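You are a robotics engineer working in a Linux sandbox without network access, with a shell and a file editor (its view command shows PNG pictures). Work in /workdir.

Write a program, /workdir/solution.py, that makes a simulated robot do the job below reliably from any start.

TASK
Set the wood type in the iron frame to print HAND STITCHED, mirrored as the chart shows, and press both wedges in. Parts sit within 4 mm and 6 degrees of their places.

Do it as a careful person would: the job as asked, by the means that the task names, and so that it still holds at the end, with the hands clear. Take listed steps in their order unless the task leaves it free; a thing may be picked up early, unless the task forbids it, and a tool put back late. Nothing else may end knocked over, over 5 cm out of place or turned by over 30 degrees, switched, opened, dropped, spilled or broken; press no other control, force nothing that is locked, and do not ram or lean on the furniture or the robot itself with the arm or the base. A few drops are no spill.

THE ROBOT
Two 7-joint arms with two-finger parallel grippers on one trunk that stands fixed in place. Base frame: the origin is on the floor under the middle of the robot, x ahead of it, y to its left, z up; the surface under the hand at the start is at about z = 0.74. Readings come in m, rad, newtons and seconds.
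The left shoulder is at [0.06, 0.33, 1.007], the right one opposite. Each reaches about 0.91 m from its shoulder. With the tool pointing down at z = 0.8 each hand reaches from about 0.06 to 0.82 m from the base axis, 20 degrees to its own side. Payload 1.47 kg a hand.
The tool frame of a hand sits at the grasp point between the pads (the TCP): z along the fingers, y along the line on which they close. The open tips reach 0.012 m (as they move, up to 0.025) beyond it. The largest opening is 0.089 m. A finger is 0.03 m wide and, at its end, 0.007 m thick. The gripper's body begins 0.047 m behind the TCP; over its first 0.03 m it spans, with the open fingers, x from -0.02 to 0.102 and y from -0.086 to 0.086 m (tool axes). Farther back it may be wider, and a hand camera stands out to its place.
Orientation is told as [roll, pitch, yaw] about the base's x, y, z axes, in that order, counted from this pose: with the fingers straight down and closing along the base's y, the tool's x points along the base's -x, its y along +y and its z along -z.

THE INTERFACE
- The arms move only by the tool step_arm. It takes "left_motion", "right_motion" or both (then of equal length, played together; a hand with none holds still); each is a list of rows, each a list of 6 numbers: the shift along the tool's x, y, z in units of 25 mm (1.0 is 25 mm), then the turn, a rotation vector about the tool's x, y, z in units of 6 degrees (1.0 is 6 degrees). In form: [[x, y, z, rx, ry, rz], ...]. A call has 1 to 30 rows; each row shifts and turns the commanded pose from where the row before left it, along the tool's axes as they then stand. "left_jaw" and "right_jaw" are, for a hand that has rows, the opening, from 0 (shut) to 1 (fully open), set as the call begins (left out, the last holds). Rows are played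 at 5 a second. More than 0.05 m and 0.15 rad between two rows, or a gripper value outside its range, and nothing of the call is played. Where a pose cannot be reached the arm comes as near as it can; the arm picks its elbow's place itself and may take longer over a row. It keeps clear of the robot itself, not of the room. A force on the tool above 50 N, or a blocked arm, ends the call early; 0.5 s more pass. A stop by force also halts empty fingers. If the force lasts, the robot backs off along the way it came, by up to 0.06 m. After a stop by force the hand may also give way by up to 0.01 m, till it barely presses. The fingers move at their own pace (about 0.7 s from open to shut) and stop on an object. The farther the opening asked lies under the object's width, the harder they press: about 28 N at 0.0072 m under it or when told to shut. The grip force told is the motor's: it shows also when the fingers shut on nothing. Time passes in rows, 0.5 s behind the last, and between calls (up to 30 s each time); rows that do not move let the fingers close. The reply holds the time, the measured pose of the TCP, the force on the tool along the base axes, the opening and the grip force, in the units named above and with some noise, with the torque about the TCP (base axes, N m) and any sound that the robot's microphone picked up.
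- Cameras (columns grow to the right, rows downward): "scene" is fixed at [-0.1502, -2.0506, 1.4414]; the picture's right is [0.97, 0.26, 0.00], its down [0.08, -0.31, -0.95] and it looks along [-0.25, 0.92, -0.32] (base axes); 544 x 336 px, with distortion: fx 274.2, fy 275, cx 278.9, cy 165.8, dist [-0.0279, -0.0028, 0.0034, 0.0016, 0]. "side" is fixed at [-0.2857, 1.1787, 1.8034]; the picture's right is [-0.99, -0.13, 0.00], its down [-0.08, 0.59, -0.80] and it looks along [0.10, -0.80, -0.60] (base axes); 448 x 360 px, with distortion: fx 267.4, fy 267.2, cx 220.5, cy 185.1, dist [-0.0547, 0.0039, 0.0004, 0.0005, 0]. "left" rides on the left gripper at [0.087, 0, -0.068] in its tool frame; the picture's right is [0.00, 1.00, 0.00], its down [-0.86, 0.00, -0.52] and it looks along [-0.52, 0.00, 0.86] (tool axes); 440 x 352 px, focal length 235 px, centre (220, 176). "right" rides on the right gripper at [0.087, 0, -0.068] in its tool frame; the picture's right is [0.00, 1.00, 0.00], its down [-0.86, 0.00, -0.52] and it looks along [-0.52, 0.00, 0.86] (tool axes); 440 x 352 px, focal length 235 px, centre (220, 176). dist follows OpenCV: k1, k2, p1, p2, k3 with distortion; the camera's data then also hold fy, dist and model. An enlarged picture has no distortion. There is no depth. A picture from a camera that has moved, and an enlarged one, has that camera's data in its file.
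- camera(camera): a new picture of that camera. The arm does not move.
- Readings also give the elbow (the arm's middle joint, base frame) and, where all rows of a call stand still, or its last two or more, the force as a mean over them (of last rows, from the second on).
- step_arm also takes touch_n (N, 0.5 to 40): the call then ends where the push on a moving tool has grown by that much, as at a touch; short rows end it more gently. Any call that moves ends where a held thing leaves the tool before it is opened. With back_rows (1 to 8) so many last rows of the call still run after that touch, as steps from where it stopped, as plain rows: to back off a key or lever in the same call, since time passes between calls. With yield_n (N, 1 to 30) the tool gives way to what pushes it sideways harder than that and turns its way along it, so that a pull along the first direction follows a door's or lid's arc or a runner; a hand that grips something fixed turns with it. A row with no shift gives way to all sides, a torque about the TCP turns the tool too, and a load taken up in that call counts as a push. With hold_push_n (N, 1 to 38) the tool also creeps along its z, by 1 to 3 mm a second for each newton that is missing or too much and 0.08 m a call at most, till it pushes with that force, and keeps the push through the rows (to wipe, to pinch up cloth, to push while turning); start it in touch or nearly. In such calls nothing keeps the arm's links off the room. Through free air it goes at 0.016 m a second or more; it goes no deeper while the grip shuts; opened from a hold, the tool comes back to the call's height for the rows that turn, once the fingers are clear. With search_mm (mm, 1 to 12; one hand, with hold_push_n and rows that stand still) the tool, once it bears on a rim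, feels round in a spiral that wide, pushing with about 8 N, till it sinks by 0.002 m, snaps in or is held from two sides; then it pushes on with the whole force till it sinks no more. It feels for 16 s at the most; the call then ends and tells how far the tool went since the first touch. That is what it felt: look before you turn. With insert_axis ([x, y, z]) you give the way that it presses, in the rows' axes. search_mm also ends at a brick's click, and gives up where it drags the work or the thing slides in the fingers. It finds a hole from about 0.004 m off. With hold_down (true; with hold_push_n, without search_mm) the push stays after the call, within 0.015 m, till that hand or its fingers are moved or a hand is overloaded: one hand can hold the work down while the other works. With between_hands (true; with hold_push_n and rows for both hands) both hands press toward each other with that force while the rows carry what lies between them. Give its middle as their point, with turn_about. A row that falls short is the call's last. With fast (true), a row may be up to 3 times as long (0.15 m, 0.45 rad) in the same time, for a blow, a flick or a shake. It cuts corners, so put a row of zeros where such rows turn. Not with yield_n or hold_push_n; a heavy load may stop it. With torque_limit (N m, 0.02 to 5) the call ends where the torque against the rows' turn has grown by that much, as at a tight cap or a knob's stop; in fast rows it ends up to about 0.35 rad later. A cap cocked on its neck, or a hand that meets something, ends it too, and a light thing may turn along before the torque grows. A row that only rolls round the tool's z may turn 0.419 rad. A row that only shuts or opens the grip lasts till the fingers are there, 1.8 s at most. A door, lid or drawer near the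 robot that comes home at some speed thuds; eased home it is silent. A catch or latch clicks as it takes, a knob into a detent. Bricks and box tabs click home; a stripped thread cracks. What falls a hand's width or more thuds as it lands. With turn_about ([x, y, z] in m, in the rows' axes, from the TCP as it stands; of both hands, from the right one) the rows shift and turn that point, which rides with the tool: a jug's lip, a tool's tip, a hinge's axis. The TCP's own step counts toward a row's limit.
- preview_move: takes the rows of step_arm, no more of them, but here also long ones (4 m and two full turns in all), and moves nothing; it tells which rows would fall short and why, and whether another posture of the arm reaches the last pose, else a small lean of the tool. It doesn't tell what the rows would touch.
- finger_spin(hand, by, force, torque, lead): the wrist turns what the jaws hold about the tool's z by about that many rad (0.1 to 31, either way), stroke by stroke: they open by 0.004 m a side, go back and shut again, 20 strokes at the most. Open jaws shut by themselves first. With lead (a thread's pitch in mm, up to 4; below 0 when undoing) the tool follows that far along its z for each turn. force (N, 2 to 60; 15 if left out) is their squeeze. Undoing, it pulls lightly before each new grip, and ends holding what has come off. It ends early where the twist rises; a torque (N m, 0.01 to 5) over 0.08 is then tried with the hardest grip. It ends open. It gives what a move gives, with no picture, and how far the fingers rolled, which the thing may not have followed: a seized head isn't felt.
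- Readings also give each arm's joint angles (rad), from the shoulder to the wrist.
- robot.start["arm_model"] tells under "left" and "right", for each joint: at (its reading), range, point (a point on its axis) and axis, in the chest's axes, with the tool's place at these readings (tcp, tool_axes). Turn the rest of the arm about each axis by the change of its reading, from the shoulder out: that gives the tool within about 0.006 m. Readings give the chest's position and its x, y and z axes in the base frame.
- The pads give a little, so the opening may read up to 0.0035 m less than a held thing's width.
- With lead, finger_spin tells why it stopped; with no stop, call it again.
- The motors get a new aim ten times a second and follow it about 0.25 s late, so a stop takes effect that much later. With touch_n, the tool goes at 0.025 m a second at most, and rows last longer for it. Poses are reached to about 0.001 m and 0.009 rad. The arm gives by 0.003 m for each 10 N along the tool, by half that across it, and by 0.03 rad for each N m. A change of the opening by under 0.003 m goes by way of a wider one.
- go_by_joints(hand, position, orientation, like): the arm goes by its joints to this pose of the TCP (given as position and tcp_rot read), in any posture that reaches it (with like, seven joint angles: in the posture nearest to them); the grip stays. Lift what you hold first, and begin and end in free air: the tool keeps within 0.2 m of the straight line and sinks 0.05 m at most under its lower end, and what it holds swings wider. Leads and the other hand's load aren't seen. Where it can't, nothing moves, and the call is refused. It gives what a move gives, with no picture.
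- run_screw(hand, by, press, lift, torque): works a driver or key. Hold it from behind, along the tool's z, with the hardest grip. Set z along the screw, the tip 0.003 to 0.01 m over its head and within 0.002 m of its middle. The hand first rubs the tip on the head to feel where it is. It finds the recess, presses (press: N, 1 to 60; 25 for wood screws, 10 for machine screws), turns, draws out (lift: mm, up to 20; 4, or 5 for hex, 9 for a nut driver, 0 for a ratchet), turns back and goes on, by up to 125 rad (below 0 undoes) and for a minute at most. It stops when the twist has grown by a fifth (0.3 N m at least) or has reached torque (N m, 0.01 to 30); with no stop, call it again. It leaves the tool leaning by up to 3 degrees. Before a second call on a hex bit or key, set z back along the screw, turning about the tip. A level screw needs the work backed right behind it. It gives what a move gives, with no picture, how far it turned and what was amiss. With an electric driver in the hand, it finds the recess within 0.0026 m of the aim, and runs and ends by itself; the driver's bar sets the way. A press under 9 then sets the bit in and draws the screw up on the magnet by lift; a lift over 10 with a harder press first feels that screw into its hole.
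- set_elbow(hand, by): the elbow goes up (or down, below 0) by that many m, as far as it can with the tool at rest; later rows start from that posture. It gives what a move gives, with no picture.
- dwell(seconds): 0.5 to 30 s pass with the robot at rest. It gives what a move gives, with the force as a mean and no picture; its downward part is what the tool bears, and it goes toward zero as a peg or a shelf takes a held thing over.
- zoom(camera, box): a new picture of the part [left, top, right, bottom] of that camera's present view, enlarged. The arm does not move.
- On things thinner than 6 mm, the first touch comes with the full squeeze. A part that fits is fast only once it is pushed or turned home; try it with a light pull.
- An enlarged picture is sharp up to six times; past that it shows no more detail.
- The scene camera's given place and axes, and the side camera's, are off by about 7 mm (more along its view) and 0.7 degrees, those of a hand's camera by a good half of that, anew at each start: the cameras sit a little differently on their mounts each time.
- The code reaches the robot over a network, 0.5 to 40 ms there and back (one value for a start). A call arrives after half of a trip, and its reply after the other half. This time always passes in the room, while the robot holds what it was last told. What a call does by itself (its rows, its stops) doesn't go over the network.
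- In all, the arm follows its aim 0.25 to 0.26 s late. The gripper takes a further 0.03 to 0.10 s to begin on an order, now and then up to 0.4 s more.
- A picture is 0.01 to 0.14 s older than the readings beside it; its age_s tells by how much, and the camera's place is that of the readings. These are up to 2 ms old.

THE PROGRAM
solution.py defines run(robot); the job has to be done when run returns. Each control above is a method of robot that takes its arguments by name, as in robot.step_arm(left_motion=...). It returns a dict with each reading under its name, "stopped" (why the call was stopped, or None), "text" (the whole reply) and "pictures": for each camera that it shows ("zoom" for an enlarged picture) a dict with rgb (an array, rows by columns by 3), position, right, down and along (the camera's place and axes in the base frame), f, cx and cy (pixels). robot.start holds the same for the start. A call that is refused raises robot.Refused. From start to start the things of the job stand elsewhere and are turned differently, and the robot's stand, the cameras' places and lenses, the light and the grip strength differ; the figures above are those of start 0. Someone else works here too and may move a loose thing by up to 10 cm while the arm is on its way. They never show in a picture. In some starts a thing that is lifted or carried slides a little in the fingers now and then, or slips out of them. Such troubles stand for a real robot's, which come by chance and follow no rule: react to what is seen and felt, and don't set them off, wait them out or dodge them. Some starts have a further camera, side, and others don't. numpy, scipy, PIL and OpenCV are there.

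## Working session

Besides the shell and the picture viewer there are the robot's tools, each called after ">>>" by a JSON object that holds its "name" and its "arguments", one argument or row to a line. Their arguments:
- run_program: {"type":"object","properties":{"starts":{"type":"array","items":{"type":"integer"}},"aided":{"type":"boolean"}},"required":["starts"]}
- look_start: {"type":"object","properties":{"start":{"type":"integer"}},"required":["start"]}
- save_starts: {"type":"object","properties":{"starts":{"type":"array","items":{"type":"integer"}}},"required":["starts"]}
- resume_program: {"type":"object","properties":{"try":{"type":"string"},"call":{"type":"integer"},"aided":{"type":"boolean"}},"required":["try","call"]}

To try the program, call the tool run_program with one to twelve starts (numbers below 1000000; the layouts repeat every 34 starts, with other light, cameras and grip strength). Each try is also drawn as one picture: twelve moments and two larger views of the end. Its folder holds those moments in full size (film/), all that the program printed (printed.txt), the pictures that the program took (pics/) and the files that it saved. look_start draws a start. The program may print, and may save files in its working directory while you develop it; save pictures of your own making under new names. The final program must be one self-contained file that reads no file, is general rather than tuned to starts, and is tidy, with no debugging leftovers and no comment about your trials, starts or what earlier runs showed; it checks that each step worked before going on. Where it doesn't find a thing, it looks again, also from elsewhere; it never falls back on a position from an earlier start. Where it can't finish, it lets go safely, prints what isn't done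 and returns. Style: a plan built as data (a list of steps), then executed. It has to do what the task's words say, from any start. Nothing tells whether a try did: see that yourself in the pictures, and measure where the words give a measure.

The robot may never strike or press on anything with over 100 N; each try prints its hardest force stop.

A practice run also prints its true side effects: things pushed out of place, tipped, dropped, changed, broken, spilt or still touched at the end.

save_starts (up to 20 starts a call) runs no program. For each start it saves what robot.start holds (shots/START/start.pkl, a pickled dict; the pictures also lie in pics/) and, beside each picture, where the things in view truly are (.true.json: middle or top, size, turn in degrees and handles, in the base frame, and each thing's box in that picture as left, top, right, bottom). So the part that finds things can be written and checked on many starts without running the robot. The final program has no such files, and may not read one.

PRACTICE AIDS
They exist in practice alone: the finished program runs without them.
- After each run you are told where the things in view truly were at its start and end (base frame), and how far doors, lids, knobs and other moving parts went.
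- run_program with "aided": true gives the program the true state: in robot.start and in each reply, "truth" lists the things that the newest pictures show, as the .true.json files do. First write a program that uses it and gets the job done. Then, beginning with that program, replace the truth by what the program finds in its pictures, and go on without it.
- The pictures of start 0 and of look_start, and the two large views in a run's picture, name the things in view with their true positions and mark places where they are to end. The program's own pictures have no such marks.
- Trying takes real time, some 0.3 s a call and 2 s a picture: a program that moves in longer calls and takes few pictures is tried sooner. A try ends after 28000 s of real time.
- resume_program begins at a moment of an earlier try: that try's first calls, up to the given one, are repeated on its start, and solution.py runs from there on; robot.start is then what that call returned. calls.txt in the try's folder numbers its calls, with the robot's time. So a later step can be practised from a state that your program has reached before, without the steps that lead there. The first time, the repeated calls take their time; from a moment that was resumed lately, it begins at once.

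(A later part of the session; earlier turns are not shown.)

```bash
cd /workdir; cat src/a_head.py src/b_view.py src/c_frame.py
```

```text
"""Sets wood type in the iron frame so that it prints HAND STITCHED, and presses both wedges in.

Lengths are in metres and angles in radians, unless a name or comment says otherwise.
A pose is a pair (position, rotation matrix) in the robot's base frame.
"""
import copy
import functools
import heapq
import itertools
import re
from collections import Counter, namedtuple

import cv2
import numpy as np
from scipy import ndimage
from scipy.spatial import ConvexHull
from scipy.spatial.transform import Rotation

cv2.setNumThreads(1)

MM = 0.001
X, Y, Z = np.eye(3)

# The bench, the trays and the frame. Frame axes: x to the right, y to the back, origin on the top face.
TABLE_Z = 0.74
TRAY_HALF = np.array([150.0, 120.0]) * MM
TRAY_FLOOR, TRAY_HEIGHT, TRAY_RIM = 16 * MM, 21 * MM, 6 * MM
CHART_HALF_WIDTH, CHART_SLOPE = 0.2125, np.radians(62)
FRAME_HALF = np.array([100.0, 55.0]) * MM
FRAME_HEIGHT = 17 * MM
CHANNEL_HALF = np.array([78.15, 12.75]) * MM
CHANNEL_DEPTH = 10 * MM
LABEL_HALF = np.array([30.0, 6.0]) * MM
LABEL_Y = -46 * MM
ROW_Y = {"back": 24 * MM, "front": -24 * MM}

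# The forme as the chart shows it; each row is listed from its right end.
FORME = {"back": ["H", "A", "N", "D", "sprig", "wedge"],
         "front": ["S", "T", "I", "T", "C", "H", "E", "D", "wedge"]}
SPARES = ("K", "L", "R")

# Each piece's width (mm).
WIDTH = {"A": 20.4, "C": 18.2, "D": 18.9, "E": 16.1, "H": 21.1, "I": 11.6, "K": 22.6, "L": 15.0, "N": 19.6,
         "R": 21.8, "S": 16.8, "T": 17.5, "sprig": 58.3, "wedge": 16.0}
BODY, TYPE_HEIGHT = 24 * MM, 23 * MM

# Each letter's height on the black face (mm), and its strokes in hundredths of that height.
LETTERS = {
    "A": (16.5, [[-39, -42, 0, 42, 39, -42], [-24, -19, 24, -19]]),
    "C": (15.4, [[36, 24, 22, 39, 0, 42, -24, 34, -36, 12, -36, -12, -24, -34, 0, -42, 22, -39, 37, -22]]),
    "D": (15.5, [[-34, -42, -34, 42, 0, 42, 24, 32, 35, 10, 35, -10, 24, -32, 0, -42, -34, -42]]),
    "E": (14.1, [[32, 42, -31, 42, -31, -42, 33, -42], [-31, 1, 28, 1]]),
    "H": (17.1, [[-33, -42, -33, 42], [33, -42, 33, 42], [-33, 0, 33, 0]]),
    "I": (19.6, [[0, -42, 0, 42]]),
    "K": (18.5, [[-36, -42, -36, 42], [-36, -10, 28, 42], [-10, 8, 34, -42]]),
    "L": (14.5, [[-27, 42, -27, -42, 29, -42]]),
    "N": (16.1, [[-34, -42, -34, 42, 34, -42, 34, 42]]),
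    "R": (17.7, [[-36, -42, -36, 42, 12, 42, 31, 32, 31, 8, 12, -3, -36, -3], [6, -3, 35, -42]]),
    "S": (15.5, [[29, 26, 16, 40, -10, 41, -28, 30, -27, 12, 27, -10, 31, -28, 14, -41, -14, -41, -33, -25]]),
    "T": (16.9, [[-35, 42, 35, 42], [0, 42, 0, -42]])}
# The sprig's leaves and petals (x, y, radius) and its stem, in mm.
SPRIG_DOTS = ([(0.9, 5.4, 3.5), (17.2, 5.4, 3.5), (-7.2, -5.8, 3.5), (9.1, -5.8, 3.5)]
              + [(-20.1 + 5.1 * np.cos(a), 5.2 * np.sin(a), 2.4) for a in np.radians(range(0, 360, 60))])
SPRIG_STEM = [-13, -0.3, -3, -1.2, 11.6, 1.1, 24.5, -1.3]

# The hand. Tool axes at zero roll, pitch and yaw, and the camera's place and axes in the tool frame.
TOOL_DOWN = np.diag([-1.0, 1.0, -1.0])
CAMERA_AT = np.array([0.087, 0.0, -0.068])
CAMERA_LEAN = 0.5445
CAMERA_AXES = np.array([[0, -np.cos(CAMERA_LEAN), -np.sin(CAMERA_LEAN)],
                        [1, 0, 0],
                        [0, -np.sin(CAMERA_LEAN), np.cos(CAMERA_LEAN)]])
PICTURE = np.array([440, 352])
FULL_OPENING = 0.0889
ROW_SHIFT, ROW_TURN = 0.025, np.radians(6)


def wrap(angle):
    return (angle + np.pi) % (2 * np.pi) - np.pi


def unit(v):
    return v / (np.linalg.norm(v, axis=-1, keepdims=True) + 1e-12)


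def spin(axis, angle):
    """Rotation matrices about one unit axis, for one angle or an array of them."""
    k = np.cross(np.eye(3), axis)
    a = np.asarray(angle, float)[..., None, None]
    return np.eye(3) + np.sin(a) * k + (1 - np.cos(a)) * (k @ k)


def turn_by(vector):
    return Rotation.from_rotvec(vector).as_matrix()


def turn_between(a, b):
    """The rotation vector, in base axes, that takes rotation a to rotation b."""
    return Rotation.from_matrix(b @ np.swapaxes(a, -1, -2)).as_rotvec()


def angle_between(a, b):
    return np.linalg.norm(turn_between(a, b), axis=-1)


def least_turn(a, b):
    """The smallest rotation that takes direction a to direction b."""
    axis = np.cross(a, b)
    return turn_by(unit(axis if axis.any() else np.roll(a, 1)) * np.arctan2(np.linalg.norm(axis), a @ b))


def grid(*axes):
    """All combinations of the given coordinates, one point to a row."""
    return np.stack(np.meshgrid(*axes, indexing="ij"), -1).reshape(-1, len(axes))


def finger_reach(opening):
    """How far the fingertips stand out beyond the TCP at this opening."""
    return np.interp(opening / MM, [0, 13, 24, 36, 49, 67, 89], [24.3, 25.2, 25.3, 24.5, 23.0, 19.6, 12.4]) * MM


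BOX_CORNERS = grid([-1, 1], [-1, 1], [-1, 1])
# For each of a box's twelve edges: its direction, and the outward normals of the two faces that meet in it.
BOX_EDGES = np.array([[np.eye(3)[a], u * np.eye(3)[a - 2], v * np.eye(3)[a - 1]]
                      for a in range(3) for u in (-1, 1) for v in (-1, 1)])


class Box:
    """A box in the room: its middle, its axes and its half sizes."""

    def __init__(self, position, axes, half):
        self.position = np.array(position, float)
        self.axes = np.array(axes, float)
        self.half = np.array(half, float)

    def to_base(self, local):
        return np.asarray(local) @ self.axes.T + self.position

    def to_local(self, points):
        return (points - self.position) @ self.axes

    def at(self, position, axes):
        """The same thing in another pose."""
        other = copy.copy(self)
        other.position, other.axes = position, axes
        return other

    def corners(self, margin=0.0):
        return self.to_base(BOX_CORNERS * (self.half + margin))

    def distance(self, points):
        """How far the points lie outside the box (below 0: inside)."""
        return (np.abs(self.to_local(points)) - self.half).max(-1)

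    def hides(self, eye, points, margin=0.0):
        """Which of the points the box hides from the eye."""
        origin = self.to_local(eye)
        rays = self.to_local(points) - origin + 1e-12
        a, b = (-self.half - margin - origin) / rays, (self.half + margin - origin) / rays
        enter, leave = np.minimum(a, b).max(-1), np.maximum(a, b).min(-1)
        return (enter < leave) & (enter < 1) & (leave > 0)

    def edges(self, view):
        """Points on the edges that the view sees, as shares of the half sizes, and their directions."""
        eye = self.to_local(view.position)
        middles = (BOX_EDGES[:, 1] + BOX_EDGES[:, 2]) * self.half
        facing = np.einsum("efc,ec->ef", BOX_EDGES[:, 1:], unit(eye - middles)).max(1)
        points, tangents = [], []
        for along, one, other in BOX_EDGES[facing > 0.08]:
            run = np.linspace(-0.8, 0.8, int(along @ self.half / 0.002) + 2)
            points.append(one + other + run[:, None] * along)
            tangents.append(np.tile(along, (len(run), 1)))
        return np.concatenate(points), np.concatenate(tangents)


# ---------------------------------------------------------------- pictures

def sample(image, pixels):
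    """The image at an array of sub-pixel places."""
    flat = pixels.reshape(-1, 2).astype(np.float32)
    count = len(flat)
    flat = np.concatenate([flat, np.zeros((-count % 1024, 2), np.float32)]).reshape(-1, 1024, 2)
    values = cv2.remap(image, flat, None, cv2.INTER_LINEAR, borderMode=cv2.BORDER_REPLICATE)
    return values.reshape(-1, *image.shape[2:])[:count].reshape(pixels.shape[:-1] + image.shape[2:])


def stitch(whole, tiles, zoom):
    """One large picture from the enlarged tiles of a view, exposed like the plain picture."""
    width, height = PICTURE
    large = cv2.resize(whole["rgb"], None, fx=zoom, fy=zoom, interpolation=cv2.INTER_CUBIC)

    def tone(rgb):
        small = cv2.resize(rgb, None, fx=0.125, fy=0.125, interpolation=cv2.INTER_AREA)
        return cv2.GaussianBlur(small.astype(np.float32), (0, 0), 4) + 2

    for tile in tiles:
        left = round(whole["cx"] * zoom - tile["cx"])
        top = round(whole["cy"] * zoom - tile["cy"])
        part = large[top:top + height, left:left + width]
        gain = cv2.resize(tone(part) / tone(tile["rgb"]), (width, height))
        part[:] = np.clip(tile["rgb"] * gain, 0, 255)
    steady = {key: np.mean([p[key] for p in [whole] + tiles], 0) for key in ("position", "right", "down", "along")}
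    return dict(steady, rgb=large, f=whole["f"] * zoom, cx=whole["cx"] * zoom, cy=whole["cy"] * zoom)


class View:
    """A hand camera's picture.

    mount holds that camera's errors and is shared by all its views: its shift, its turn, and the arm's offset.
    wood is the bench top's log colour; left out, it is taken from the picture.
    """

    def __init__(self, picture, mount, opening, wood=None):
        self.rgb = picture["rgb"]
        self.f = picture["f"]
        self.centre = np.array([picture["cx"], picture["cy"]]) - 0.5
        self.size = np.array(self.rgb.shape[1::-1])
        axes = np.array([picture["right"], picture["down"], picture["along"]]).T
        self.told = np.array(picture["position"]), Rotation.from_matrix(axes).as_matrix()
        self.mount = mount
        self.opening = opening
        self.refresh()
        self.wood = self.commonest_warm_colour() if wood is None else wood

    def commonest_warm_colour(self):
        colour = log_colour(self.rgb[::6, ::6])[self.clear[::6, ::6] > 0]
        warmth = colour[:, 0] - colour[:, 2]
        lit = colour[:, 1] > np.percentile(colour[:, 1], 90) - 0.7
        return np.median(colour[lit & (warmth > np.percentile(warmth[lit], 95) - 0.2)], 0)

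    def aim(self, mount):
        position, axes = self.told
        self.position = position + axes @ mount[:3] + mount[6:]
        self.axes = axes @ turn_by(mount[3:6])

    def refresh(self):
        """Takes over the mount's present values and marks where the fingers cover the picture."""
        position, axes = self.told
        self.aim(self.mount)
        tool = axes @ CAMERA_AXES.T
        tcp = position - tool @ CAMERA_AT + self.mount[6:]
        self.tool = tcp, tool
        self.clear = np.ones(self.rgb.shape[:2], np.uint8)
        tip = finger_reach(self.opening)
        shapes = [grid([-0.04, 0.04], [-0.05, 0.05], [-0.06, -0.046])]
        for side, (thick, near, far) in itertools.product((-1, 1), ((8, 22, -1), (15, 45, 17), (30, 70, 38))):
            shapes.append(grid([-17 * MM, 17 * MM], side * (self.opening / 2 + np.array([-0.5, thick]) * MM),
                               tip - np.array([near, far]) * MM))
        for corners in shapes:
            outline = cv2.convexHull(self.project(corners @ tool.T + tcp).astype(np.int32))
            cv2.fillConvexPoly(self.clear, outline, 0)

    def project(self, points):
        local = (points - self.position) @ self.axes
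        return local[..., :2] / np.maximum(local[..., 2:], 0.01) * self.f + self.centre

    def rays(self, pixels):
        flat = (pixels - self.centre) / self.f
        return np.concatenate([flat, np.ones_like(flat[..., :1])], -1) @ self.axes.T

    def on_level(self, pixels, z):
        rays = self.rays(pixels)
        return self.position + rays * (z - self.position[2]) / np.minimum(rays[..., 2:], -1e-3)

    def pixel_size(self, point):
        return (point - self.position) @ self.axes[:, 2] / self.f

    def shows(self, pixels, border=3):
        inside = ((pixels >= border) & (pixels < self.size - 1 - border)).all(-1)
        at = np.clip(pixels, 0, self.size - 1).astype(int)
        return inside & (self.clear[at[..., 1], at[..., 0]] > 0)


def log_colour(rgb):
    return np.log(np.asarray(rgb, np.float32) + 6)


def find_edges(view, points, tangents, reach, contrast=None):
    """Looks across each model edge point for the picture's edge.

    contrast gives for each point the colour change to expect along the normal; None takes any change.
    Returns the pixels found, the normals there and the edges' strengths (0 where there is none).
    """
    pixels = view.project(points)
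    along = unit(view.project(points + tangents * MM) - pixels)
    normals = along[:, ::-1] * [1, -1]
    size = view.pixel_size(points.mean(0))
    pitch = max(0.8, 0.2 * MM / size)
    half = int(reach / size / pitch) + 3
    offsets = np.arange(-half, half + 1) * pitch
    lines = pixels[:, None] + normals[:, None] * offsets[:, None]
    strips = lines[:, :, None] + along[:, None, None] * (np.linspace(-2, 2, 5) * pitch)[:, None]
    profile = log_colour(sample(view.rgb, strips).mean(2, dtype=np.float32))
    slope = ndimage.gaussian_filter1d(profile, 0.9, axis=1, order=1, mode="nearest")
    slope = np.linalg.norm(slope, axis=2) if contrast is None else np.einsum("nkc,nc->nk", slope, contrast)
    before, here, after = slope[:, :-2], slope[:, 1:-1], slope[:, 2:]
    peaks = (here > before) & (here >= after) & (here > 0) & view.shows(lines[:, 1:-1])
    nearness = np.exp(-(offsets[1:-1] / offsets[-1]) ** 2)
    best = np.argmax(peaks * np.sqrt(np.maximum(here, 0)) * nearness, axis=1)
    pick = np.arange(len(points)), best
    shift = (before[pick] - after[pick]) / (2 * (before[pick] - 2 * here[pick] + after[pick]) - 1e-9)
    found = pixels + normals * (offsets[best + 1] + np.clip(shift, -1, 1) * pitch)[:, None]
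    return found, normals, here[pick] * peaks[pick] * view.shows(pixels)


def robust_fit(misses, start, steps, scale, prior):
    """Gauss-Newton on misses(values) that gives outliers beyond scale little weight.

    prior is a pair (expected values, their spreads), which are weighed against misses of that scale.
    """
    values = np.array(start, float)
    expected, spread = prior
    stiffness = (scale / np.asarray(spread, float)) ** 2
    now = misses(values)
    slopes = np.stack([(misses(values + 1e-5 * e) - now) / 1e-5 for e in np.eye(len(values))], 1)
    for _ in range(steps):
        weights = 1 / (1 + (now / scale) ** 2) ** 2
        step = np.linalg.solve(slopes.T * weights @ slopes + np.diag(stiffness),
                               -slopes.T @ (weights * now) - stiffness * (values - expected))
        values += step
        now = now + slopes @ step
    return values, now


# ---------------------------------------------------------------- the bench and the frame

class Bench:
    """The bench from above, in cells, sorted by colour into wood, iron, pale things and brass."""

    CELL = 2.5 * MM
    XS = np.arange(0.22, 0.98, CELL)
    YS = np.arange(-0.68, 0.72, CELL)

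    def __init__(self, views, z):
        shape = len(self.XS), len(self.YS)
        self.cells = grid(self.XS, self.YS, [z]).reshape(*shape, 3)
        self.seen = np.zeros(shape, np.float32)
        votes = np.zeros((4, *shape), np.float32)
        for view in views:
            pixels = view.project(self.cells)
            shown = view.shows(pixels)
            votes += shown * self.kinds(log_colour(sample(cv2.blur(view.rgb, (3, 3)), pixels)) - view.wood)
            self.seen += shown
        self.wood, self.iron, self.pale, self.brass = votes / np.maximum(self.seen, 1)

    @staticmethod
    def kinds(colour):
        red, green, blue = np.moveaxis(colour, -1, 0)
        grey = red - blue < -0.27
        brass = green - blue > 0.3
        return np.array([~grey & ~brass & (green > -0.45), grey & (green < -0.08), grey & (green >= -0.08), brass])

    def at(self, layer, points):
        index = (points[..., :2] - [self.XS[0], self.YS[0]]) / self.CELL
        return sample(layer.astype(np.float32), index[..., ::-1])

    def match(self, layer, half, yaws, band=0.03):
        """Where a rectangle's border best shows in the layer, with nothing round it: score, x, y, yaw."""
        count = int(np.hypot(*half) / self.CELL) + 8
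        span = np.arange(-count, count + 1) * self.CELL
        offsets = grid(span, span, [0]).reshape(len(span), len(span), 3)
        in_reach = np.hypot(self.cells[..., 0], self.cells[..., 1]) < 0.82
        found = []
        for yaw in np.radians(yaws):
            outside = (np.abs(offsets @ spin(Z, yaw))[..., :2] - half).max(-1)
            inner, ring = (outside < 0) & (outside > -band), (outside > 4 * MM) & (outside < 16 * MM)
            kernel = (inner / inner.sum() - ring / ring.sum()).astype(np.float32)
            scores = cv2.filter2D(layer.astype(np.float32), -1, kernel, borderType=cv2.BORDER_REPLICATE) * in_reach
            found.append((scores.max(), *self.cells.reshape(-1, 3)[scores.argmax(), :2], yaw))
        return max(found)


class Frame:
    """The iron frame's place: the middle of its top face, and its turn."""

    def __init__(self, x, y, yaw):
        self.values = np.array([x, y, yaw])
        self.position = np.array([x, y, TABLE_Z + FRAME_HEIGHT])
        self.axes = spin(Z, yaw)

    def to_base(self, local):
        return np.asarray(local) @ self.axes.T + self.position

    def to_local(self, points):
        return (points - self.position) @ self.axes

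    def covers(self, point, margin):
        return (np.abs(self.to_local(point)[..., :2]) < FRAME_HALF + margin).all(-1)

    def boxes(self):
        """The frame as solid boxes: the plate under the channels, the three rails and the two ends."""
        (x, y), (inner_x, inner_y), row = FRAME_HALF, CHANNEL_HALF, ROW_Y["back"]
        spans = [(-x, x, -y, y, -CHANNEL_DEPTH), (-x, x, inner_y - row, row - inner_y, 0),
                 (-x, x, row + inner_y, y, 0), (-x, x, -y, -row - inner_y, 0),
                 (inner_x, x, -y, y, 0), (-x, -inner_x, -y, y, 0)]
        return [box_between(self, [x0, y0, -FRAME_HEIGHT], [x1, y1, top]) for x0, x1, y0, y1, top in spans]

    def edges(self, view, detail):
        """Points on the edges that the view shows well, their directions and the colour change across them."""
        eye = self.to_local(view.position)
        points, outward = rectangle(FRAME_HALF, 0)
        wall_shows = ((eye - points) * outward).sum(1) > 0
        sets = [(points - wall_shows[:, None] * Z * FRAME_HEIGHT, outward, [1, 0, -1])]
        if detail:
            sets = [(points[~wall_shows], outward[~wall_shows], [0.8, 0.2, -0.4]),
                    (*rectangle(LABEL_HALF, LABEL_Y), [-0.6, -0.4, 0.2])]
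            for y in ROW_Y.values():
                points, outward = rectangle(CHANNEL_HALF, y)
                wall_shows = (unit(eye - points) * outward).sum(1) < -0.12
                sets.append((points[wall_shows], outward[wall_shows], [0.4, 0.4, 0.4]))
        points, outward = (np.concatenate([s[i] for s in sets]) for i in (0, 1))
        contrast = np.concatenate([np.tile(s[2], (len(s[0]), 1)) for s in sets])
        return points, np.cross(outward, Z), contrast


def box_between(holder, low, high):
    """The box between two corners, which are given in the holder's axes."""
    return Box(holder.to_base(np.add(low, high) / 2), holder.axes, np.subtract(high, low) / 2)


def rectangle(half, y):
    """Points round a level rectangle, with the outward directions."""
    points, outward = [], []
    for axis, side in itertools.product((0, 1), (-1, 1)):
        run = np.linspace(-1, 1, int(half[1 - axis] / 0.003) + 4)[1:-1] * half[1 - axis]
        points.append(np.eye(3)[axis] * side * half[axis] + run[:, None] * np.eye(3)[1 - axis] + y * Y)
        outward.append(np.tile(np.eye(3)[axis] * side, (len(run), 1)))
    return np.concatenate(points), np.concatenate(outward)


def locate_frame(bench):
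    """The frame's rough place: an iron rectangle with no iron round it and brass on its front. Or None."""
    score, x, y, yaw = bench.match(bench.iron, FRAME_HALF, range(0, 180, 4), band=0.02)
    if score < 0.5:
        return None
    label = grid(np.linspace(-36, 36, 25) * MM, LABEL_Y + np.linspace(-10, 10, 9) * MM, [0])
    return max((Frame(x, y, yaw), Frame(x, y, yaw + np.pi)),
               key=lambda frame: bench.at(bench.brass, frame.to_base(label)).sum())


def fit_frame(frame, views, reaches, others=(), mounts=()):
    """Fits the frame, and the camera mounts that are given, to the edges in the views that no other box hides.

    Returns the frame and the share of its edge points that agree.
    """
    def aim_views(values):
        for i, mount in enumerate(mounts):
            for view in views:
                if view.mount is mount:
                    view.aim(values[3 + 9 * i:12 + 9 * i])

    def misses(values):
        aim_views(values)
        trial = Frame(*values[:3])
        return np.concatenate([((view.project(trial.to_base(points)) - found) * normals).sum(1)
                               * view.pixel_size(frame.position) for view, points, found, normals in marks])

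    values = np.concatenate([frame.values, *mounts])
    spread = [0.02, 0.02, 0.2] + ([0.001] * 3 + [0.003] * 3 + [0.0004] * 3) * len(mounts)
    for reach in reaches:
        marks, tried = [], 0
        for view in views:
            points, tangents, contrast = frame.edges(view, detail=reach < 4 * MM)
            places = frame.to_base(points)
            shown = view.shows(view.project(places))
            for box in others:
                shown &= ~box.hides(view.position, places, 0.5 * MM)
            found, normals, strength = find_edges(view, places, tangents @ frame.axes.T, reach, contrast)
            good = shown & (strength > 0.03)
            marks.append((view, points[good], found[good], normals[good]))
            tried += shown.sum()
        expected = np.concatenate([frame.values, np.zeros(9 * len(mounts))])
        values, left = robust_fit(misses, values, 8, reach / 2.5, (expected, np.multiply(spread, 1 + reach / MM)))
        aim_views(values)
        frame = Frame(*values[:3])
    for i, mount in enumerate(mounts):
        mount[:] = values[3 + 9 * i:12 + 9 * i]
    return frame, (np.abs(left) < 0.6 * MM).sum() / max(tried, 20)
```

```bash
cd /workdir; cat src/d_part.py src/e_find.py
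```

```text
# ---------------------------------------------------------------- the pieces of type

# The 24 ways to lay a box's axes onto themselves, and its six faces as (right, up, outward).
BOX_SWAPS = np.round(Rotation.create_group("O").as_matrix())
BOX_FACES = np.array([[np.eye(3)[a - 2] * s, np.eye(3)[a - 1], np.eye(3)[a] * s] for a in range(3) for s in (1, -1)])
INK_CELL = 0.5 * MM
CREDIBLE = 0.5


def size_of(name):
    return np.array([WIDTH[name] * MM, BODY, TYPE_HEIGHT])


def draw_marks(name):
    """The ink on a piece's black face and on its front face, as pictures 128 cells wide, read from outside."""
    def pixels(places):
        return np.round((np.reshape(places, (-1, 2)) * [8, -8] + 255.5) * 8).astype(np.int32)

    black, red = np.zeros((2, 512, 512), np.uint8)
    if name == "sprig":
        for x, y, radius in SPRIG_DOTS:
            cv2.circle(black, pixels([x, y])[0].tolist(), int(radius * 64), 255, -1, shift=3)
        cv2.polylines(black, [pixels(SPRIG_STEM)], False, 255, 8, shift=3)
        cv2.circle(red, pixels([0, 4.9])[0].tolist(), 4 * 64, 255, -1, shift=3)
    else:
        height, strokes = LETTERS[name]
        for stroke in strokes:
            stroke = np.reshape(stroke, (-1, 2)) / 100
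            cv2.polylines(black, [pixels(stroke * [-height, height])], False, 255, int(1.5 * height), shift=3)
            cv2.polylines(red, [pixels(stroke * 8.3 + [0, 5.1])], False, 255, 13, shift=3)
    return [cv2.GaussianBlur(cv2.resize(ink, (128, 128), interpolation=cv2.INTER_AREA) / np.float32(255), (0, 0), 1.0)
            for ink in (black, red)]


MARKS = {name: draw_marks(name) for name in [*LETTERS, "sprig"]}


class Part(Box):
    """A loose thing: a block or a wedge."""

    name = None
    support = 0.0
    just_seen = False

    def level(self):
        """Takes away a tilt so small that it can only be an error of sight."""
        up = self.axes[:, np.abs(self.axes[2]).argmax()]
        if abs(up[2]) > np.cos(np.radians(3)):
            self.axes = least_turn(up * np.sign(up[2]), Z) @ self.axes
        return self


class Block(Part):
    """A piece of type. Once it is read, z leaves the black face and -y the face with the red mark."""

    lead = likeness = stain = 0.0

    @property
    def sure(self):
        return self.lead >= 12

    @property
    def credit(self):
        """How well the views bear the piece out; true pieces come well above a half."""
        return self.support + min(self.likeness, 90) / 300 - 2 * max(self.stain - 0.06, 0)

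    def points(self):
        """Points along all the edges and through the inside."""
        run = np.linspace(-1, 1, 13)[:, None, None]
        edges = (BOX_EDGES[:, 1] + BOX_EDGES[:, 2] + run * BOX_EDGES[:, 0]).reshape(-1, 3)
        return self.to_base(np.r_[edges, grid(np.linspace(-0.7, 0.7, 5), [-0.5, 0.5], [-0.5, 0.5])] * self.half)

    def boxes(self):
        return [self]

    def ink(self, face, views, others):
        """The black ink, the red ink and what is not wood on one face, and how well each of its cells is seen."""
        right, up, outward = face
        columns, rows = (int((np.abs(axis) @ self.half - MM) / INK_CELL) for axis in (right, up))
        across, down = ((np.arange(-n, n) + 0.5) * INK_CELL for n in (min(columns, 64), min(rows, 64)))
        points = self.to_base(outward * self.half + across[:, None] * right - down[:, None, None] * up)
        middle = self.to_base(outward * self.half)
        ink = np.zeros((3, *points.shape[:2]), np.float32)
        total, seen = np.zeros_like(ink[:2])
        for view in views:
            facing = unit(view.position - middle) @ self.axes @ outward
            if facing < 0.2:
                continue
            pixels = view.project(points)
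            shown = view.shows(pixels)
            for box in others:
                shown &= ~box.hides(view.position, points, 0.3 * MM)
            if shown.mean() < 0.3:
                continue
            colour = cv2.GaussianBlur(log_colour(sample(view.rgb, pixels)), (0, 0), 0.7) - view.wood
            red, green, blue = np.moveaxis(colour, -1, 0)
            black = cv2.morphologyEx(red, cv2.MORPH_BLACKHAT, np.ones((17, 17), np.uint8))
            black *= black > 0.2
            warmth = red - green - np.median((red - green)[shown])
            redness = np.clip((warmth - 0.08) / 0.45, 0, 1)
            grain = max(view.pixel_size(middle), 0.35 * MM) / facing
            quality = shown * np.clip((2.6 * MM - grain) / (1.6 * MM), 0, 1)
            alien = ((red - blue < -0.27) & (black == 0)) | (green - blue > 0.3 - np.minimum(green, 0) / 2)
            ink += quality ** 3 * np.array([np.clip(black / 0.9, 0, 1) * (1 - redness), redness, alien])
            total += quality ** 3
            seen = np.maximum(seen, quality)
        return ink / (total + 1e-6), seen

    def read(self, views, others, trust=0.0):
        """Names the piece and sets its axes and size by the marks on its faces.

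        likeness is how much ink (square mm) that explains, lead how much better it is than the next reading,
        and stain the share of the faces that then looks wrong. trust is the lead of an earlier reading.
        """
        near = [box for box in others if box.distance(self.position) < 0.05]
        gains, inked, area = {}, 0, 1
        for face in BOX_FACES:
            ink, seen = self.ink(face, views, near)
            inked += (seen * ink ** 2).sum() * (INK_CELL / MM) ** 2
            area += seen.sum() * (INK_CELL / MM) ** 2
            for quarter in range(4):
                up = np.round(turn_by(face[2] * -quarter * np.pi / 2) @ face[1])
                turned, weight = np.rot90(ink, quarter, (1, 2)), np.rot90(seen, quarter)
                window = tuple(slice(64 - n // 2, 64 + n // 2) for n in weight.shape)
                for name, marks in MARKS.items():
                    gains[name, *face[2], *up] = [
                        (weight * mark[window] * (2 * layer - mark[window])).sum() * (INK_CELL / MM) ** 2
                        for layer, mark in zip(turned, marks)]
        readings = []
        for name, (i, swap) in itertools.product(MARKS, enumerate(BOX_SWAPS)):
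            _, back, top = swap.T
            gain = gains[name, *top, *back][0] + 2 * gains[name, *-back, *top][1]
            misfit = np.abs(np.abs(swap.T) @ self.half * 2 - size_of(name)) / MM
            earlier = trust * (name == self.name and swap.trace() == 3)
            readings.append((gain + earlier - 6 * np.maximum(misfit - 0.5, 0).sum(), gain, name, i))
        (best, self.likeness, self.name, i), (second, *_) = sorted(readings, reverse=True)[:2]
        self.lead, self.stain = best - second, (inked - self.likeness) / area
        self.axes = self.axes @ BOX_SWAPS[i]
        half = size_of(self.name) / 2
        self.position = self.to_base((np.abs(BOX_SWAPS[i].T) @ self.half - half) * np.round(self.axes[2]))
        self.half = half
        return self


# How far a fit may shift a thing along and turn it about three axes.
ANY_WAY = (0.01, 0.01, 0.01, 0.3, 0.3, 0.3)
SLIDING = (0.01, 0.01, 0, 0, 0, 0.2)
SLIPPING = (0, 0, 0.01, 0, 0.1, 0)
IN_FINGERS = (0, 0.002, 0.01, 0, 0.1, 0)


def fit_part(part, views, reaches, others=(), spread=ANY_WAY, basis=np.eye(3), stretch=0.0):
    """Moves the part onto the edges in the views, and notes as its support how well they then bear it out.

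    spread is how far it may shift along and turn about the axes of basis, stretch how far its size may change.
    """
    def moved(values):
        return part.position + basis @ values[:3], turn_by(basis @ values[3:6]) @ part.axes

    def misses(values):
        position, axes = moved(values)
        return np.concatenate([((view.project(points * (part.half + values[6:]) @ axes.T + position) - found)
                                * normals).sum(1) * view.pixel_size(position)
                               for view, points, found, normals, _ in marks])

    views = [view for view in views if view.shows(view.project(part.corners())).any()]
    near = [box for box in others if box.distance(part.position) < 0.05]
    prior = np.zeros(9), np.concatenate([spread, [stretch] * 3]) + 1e-7
    for reach in reaches:
        marks, tried = [], 0
        for view in views:
            points, tangents = part.edges(view)
            places = part.to_base(points * part.half)
            shown = view.shows(view.project(places))
            for box in near:
                shown &= ~box.hides(view.position, places, -MM)
            found, normals, strength = find_edges(view, places, tangents @ part.axes.T, reach)
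            good = shown & (strength > 0.025)
            marks.append((view, points[good], found[good], normals[good], np.minimum(strength[good] / 0.07, 1)))
            tried += shown.sum()
        if sum(len(mark[1]) for mark in marks) < 12:
            part.support = 0.0
            break
        values, left = robust_fit(misses, np.zeros(9), 6, reach / 2.5, prior)
        part.position, part.axes = moved(values)
        part.half = part.half + values[6:]
        part.support = np.concatenate([mark[4] for mark in marks]) @ np.exp(-(left / (0.45 * MM)) ** 2) / tried
    return part


def fit_held(part, view, tool):
    """The held part as the view shows it, allowing for a slip between the fingers; None where nothing fits."""
    def trial(slip, swing):
        guess = part.at(part.position + tool[:, 2] * slip, turn_by(tool[:, 1] * swing) @ part.axes)
        fit_part(guess, [view], (2 * MM, 1.2 * MM), (), SLIPPING, tool)
        fit_part(guess, [view], (0.8 * MM, 0.6 * MM), (), IN_FINGERS, tool).read([view], (), trust=1000)
        moved = np.linalg.norm(guess.position - part.position) + 0.03 * angle_between(guess.axes, part.axes)
        return guess.credit - 12 * moved, guess

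    slips = np.array([0, -3, 3, 6, 9, 12]) * MM
    score, best = max((trial(*start) for start in grid(slips, [0, -0.2, 0.2])), key=lambda found: found[0])
    return best if best.credit > CREDIBLE else None


def rests(part, others, slack):
    """Whether the part stands on something without sinking into anything."""
    points = part.points()
    gaps = np.array([[box.distance(points - Z * drop).min() for drop in (0, slack)]
                     for box in others if box.distance(part.position) < 0.05] + [[1, 1]])
    return gaps[:, 0].min() > -slack and (gaps[:, 1] < np.minimum(0, gaps[:, 0] - slack / 4)).any()


# ---------------------------------------------------------------- finding the type

PART_LEVEL = 0.762
# One rotation for each way that a box's three axes can lie, in steps of about four degrees.
RODRIGUES = grid(*[np.linspace(-0.42, 0.42, 25)] * 3)
RODRIGUES = RODRIGUES[np.abs(RODRIGUES).sum(1) < 1.03]
BOX_TURNS = Rotation.from_quat(np.c_[RODRIGUES, np.ones(len(RODRIGUES))]).as_matrix().astype(np.float32)


class Lines:
    """The short straight edges in a view that have wood on one side and that no known thing explains."""

    def __init__(self, view):
        self.view = view
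        tone = (np.sqrt(view.rgb[..., 0], dtype=np.float32) * 15.9).astype(np.uint8)
        found = cv2.createLineSegmentDetector(quant=1.2).detect(tone)[0]
        self.ends = np.zeros((0, 2, 2)) if found is None else found.reshape(-1, 2, 2).astype(float)
        self.marks = self.ends[:, :1] + np.diff(self.ends, axis=1) * np.linspace(0.1, 0.9, 5)[:, None]
        rays = view.rays(self.ends)
        self.normals = unit(np.cross(rays[:, 0], rays[:, 1]))
        self.places = view.on_level(self.marks, PART_LEVEL)
        run = self.ends[:, 1] - self.ends[:, 0]
        self.lengths = np.linalg.norm(run, axis=1) * view.pixel_size(self.places[:, 2])
        across = unit(run)[:, None, ::-1] * [1, -1]
        sides = np.array([log_colour(sample(view.rgb, self.marks + s * across).mean(1)) for s in (-4, -2, 2, 4)])
        step, ramp = np.linalg.norm([sides[1] - sides[2], sides[0] - sides[3]], axis=2)
        self.live = ((self.lengths > 4.5 * MM) & (self.lengths < 66 * MM) & view.shows(self.marks).all(1)
                     & (step > 0.08) & (step > 0.66 * ramp) & Bench.kinds(sides[1:3] - view.wood)[0].any(0))

    def distances(self, point):
        """How near the point each line passes, as the view sees them."""
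        return np.linalg.norm(self.marks - self.view.project(point), axis=2).min(1) * self.view.pixel_size(point)

    def explain(self, corners):
        """Drops the lines within the outline of these corners."""
        outline = cv2.convexHull(self.view.project(corners).astype(np.float32))
        for i in np.flatnonzero(self.live):
            self.live[i] = any(cv2.pointPolygonTest(outline, tuple(p), False) < 0 for p in self.marks[i, ::2])


def likely_turns(normals, weights, count):
    """The box orientations whose axes explain most of the lines, given as normals of their planes."""
    misses = np.abs(BOX_TURNS.transpose(2, 0, 1) @ normals.T.astype(np.float32))
    votes = np.sqrt(np.maximum(1 - (misses / 0.06) ** 2, 0) @ weights).sum(0)
    turns = []
    for level in [True] + [False] * count:
        turn = BOX_TURNS[(votes * (BOX_TURNS[:, 2, 2] > 0.9999) if level else votes).argmax()].astype(float)
        if not level:
            votes[np.abs(BOX_TURNS.transpose(0, 2, 1) @ turn).max(2).min(1) > 0.98] = 0
        for scale in (0.04, 0.025, 0.02):
            axes = turn.T[np.abs(normals @ turn).argmin(1)]
            miss, slopes = (axes * normals).sum(1), np.cross(axes, normals) * (Z if level else 1)
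            weighted = slopes.T * weights / (1 + (miss / scale) ** 2) ** 2
            turn = turn_by(-np.linalg.solve(weighted @ slopes + 1e-4 * np.eye(3), weighted @ miss)) @ turn
        turns.append(turn)
    return turns


def likely_boxes(line_sets, point, axes):
    """For each shape of block, the place near the point where most lines lie on its edges, with its vote."""
    reach = 60
    plane = grid(*[np.arange(-reach, reach + 1) * MM] * 2).astype(np.float32)
    votes = np.zeros((12, 2 * reach + 1, 2 * reach + 1), np.float32)
    for lines in line_sets:
        near = lines.live & (lines.distances(point) < 45 * MM)
        eye = (lines.view.position - point) @ axes
        normals, lengths = lines.normals[near] @ axes, lines.lengths[near]
        for a in range(3):
            mine = np.abs(normals[:, a]) < 0.015 + 0.3 * MM / lengths
            middles = (lines.places[near][mine, 2] - point) @ axes
            flat = normals[mine][:, [a - 2, a - 1]].astype(np.float32)
            gaps = plane @ flat.T - (normals[mine] * eye).sum(1) + normals[mine, a] * middles[:, a]
            layer = np.minimum(np.maximum(1 - (gaps / (1.3 * MM)) ** 2, 0) @ lengths[mine], 0.026)
            for e in range(4 * a, 4 * a + 4):
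                if (BOX_EDGES[e, 1:] @ eye).max() > 0.012:
                    votes[e] += layer.reshape(votes.shape[1:])
    found = []
    for long_axis, width in itertools.product(range(3), (6, 8, 10, 29)):
        half = np.where(np.arange(3) == long_axis, width, 12)
        span = np.minimum(half + 8, reach - half)
        total = 0
        for a in range(3):
            layer = 0
            for e in range(4 * a, 4 * a + 4):
                at = reach + ((BOX_EDGES[e, 1] + BOX_EDGES[e, 2]) * half).astype(int)
                layer = layer + votes[(e, *(slice(at[k] - span[k], at[k] + span[k] + 1) for k in (a - 2, a - 1)))]
            total = total + np.expand_dims(layer.T if a == 1 else layer, a)
        rise = sum(np.ix_(*[np.arange(-n, n + 1) * up for n, up in zip(span, axes[2])]))
        foot = point[2] + (rise - np.abs(axes[2]) @ half) * MM - TABLE_Z
        total *= (foot > -3 * MM) * np.where(foot < 0.02, 1, 0.8)
        offset = np.array(np.unravel_index(total.argmax(), total.shape)) - span
        found.append((total.max(), Block(point + axes @ offset * MM, axes, half * MM)))
    return found


def block_near(line_sets, point, others):
    """The block that fits the views best near the point, or None."""
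    line_sets = [lines for lines in line_sets if lines.view.shows(lines.view.project(point))]
    if len(line_sets) < 2:
        return None
    normals = np.concatenate([lines.normals[lines.live] for lines in line_sets])
    weights = np.concatenate([(np.minimum(lines.lengths, 0.024) / (1 + (lines.distances(point) / 0.018) ** 4))
                              [lines.live] for lines in line_sets])
    keep = weights > 0.7 * MM
    guesses = [guess for axes in likely_turns(normals[keep], weights[keep], 3)
               for guess in likely_boxes(line_sets, point, axes)]
    guesses.sort(key=lambda guess: -guess[0])
    views = [lines.view for lines in line_sets]
    near = [box for box in others if box.distance(point) < 0.07]
    resting = (block for _, block in guesses if rests(block, near, 3.5 * MM))
    blocks = [fit_part(block, views, (1.5 * MM, MM), near, stretch=MM) for block in itertools.islice(resting, 5)]
    blocks = sorted((block for block in blocks if block.support > 0.35), key=lambda block: -block.support)
    blocks = [fit_part(block.read(views, near), views, (1.2 * MM, 0.8 * MM), near) for block in blocks[:3]]
    blocks = [block.read(views, near) for block in blocks if rests(block, near, 2 * MM)]
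    return max(blocks, key=lambda block: block.credit, default=None)


def find_blocks(views, scene, wanted):
    """Adds the blocks that the views show within the wanted area. Returns the places where edges fit no block."""
    line_sets = [Lines(view) for view in views]
    for lines in line_sets:
        lines.live &= wanted(lines.places[:, 2])
        for part in scene.parts:
            lines.explain(part.corners(1.5 * MM))
    cells = grid(Bench.XS, Bench.YS, [PART_LEVEL])
    barred = np.zeros(len(cells), bool)
    puzzles = []
    while len(puzzles) < 35:
        places = np.concatenate([lines.places[lines.live] for lines in line_sets])
        weights = np.concatenate([np.minimum(lines.lengths[lines.live], 0.024) for lines in line_sets])
        density = np.histogram2d(*places[..., :2].reshape(-1, 2).T, weights=np.repeat(weights, 5) / 5,
                                 bins=[np.append(s, s[-1] + Bench.CELL) for s in (Bench.XS, Bench.YS)])[0]
        density = cv2.GaussianBlur(density, (0, 0), 4).ravel() * 100 * ~barred
        if density.max() < 0.05:
            break
        point = cells[density.argmax()]
        barred |= np.linalg.norm(cells - point, axis=1) < 0.012
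        block = block_near(line_sets, point, scene.boxes())
        if block and block.credit > CREDIBLE:
            scene.parts.append(block.level())
            for lines in line_sets:
                lines.explain(block.corners(1.5 * MM))
        else:
            puzzles.append(point)
    return puzzles
```

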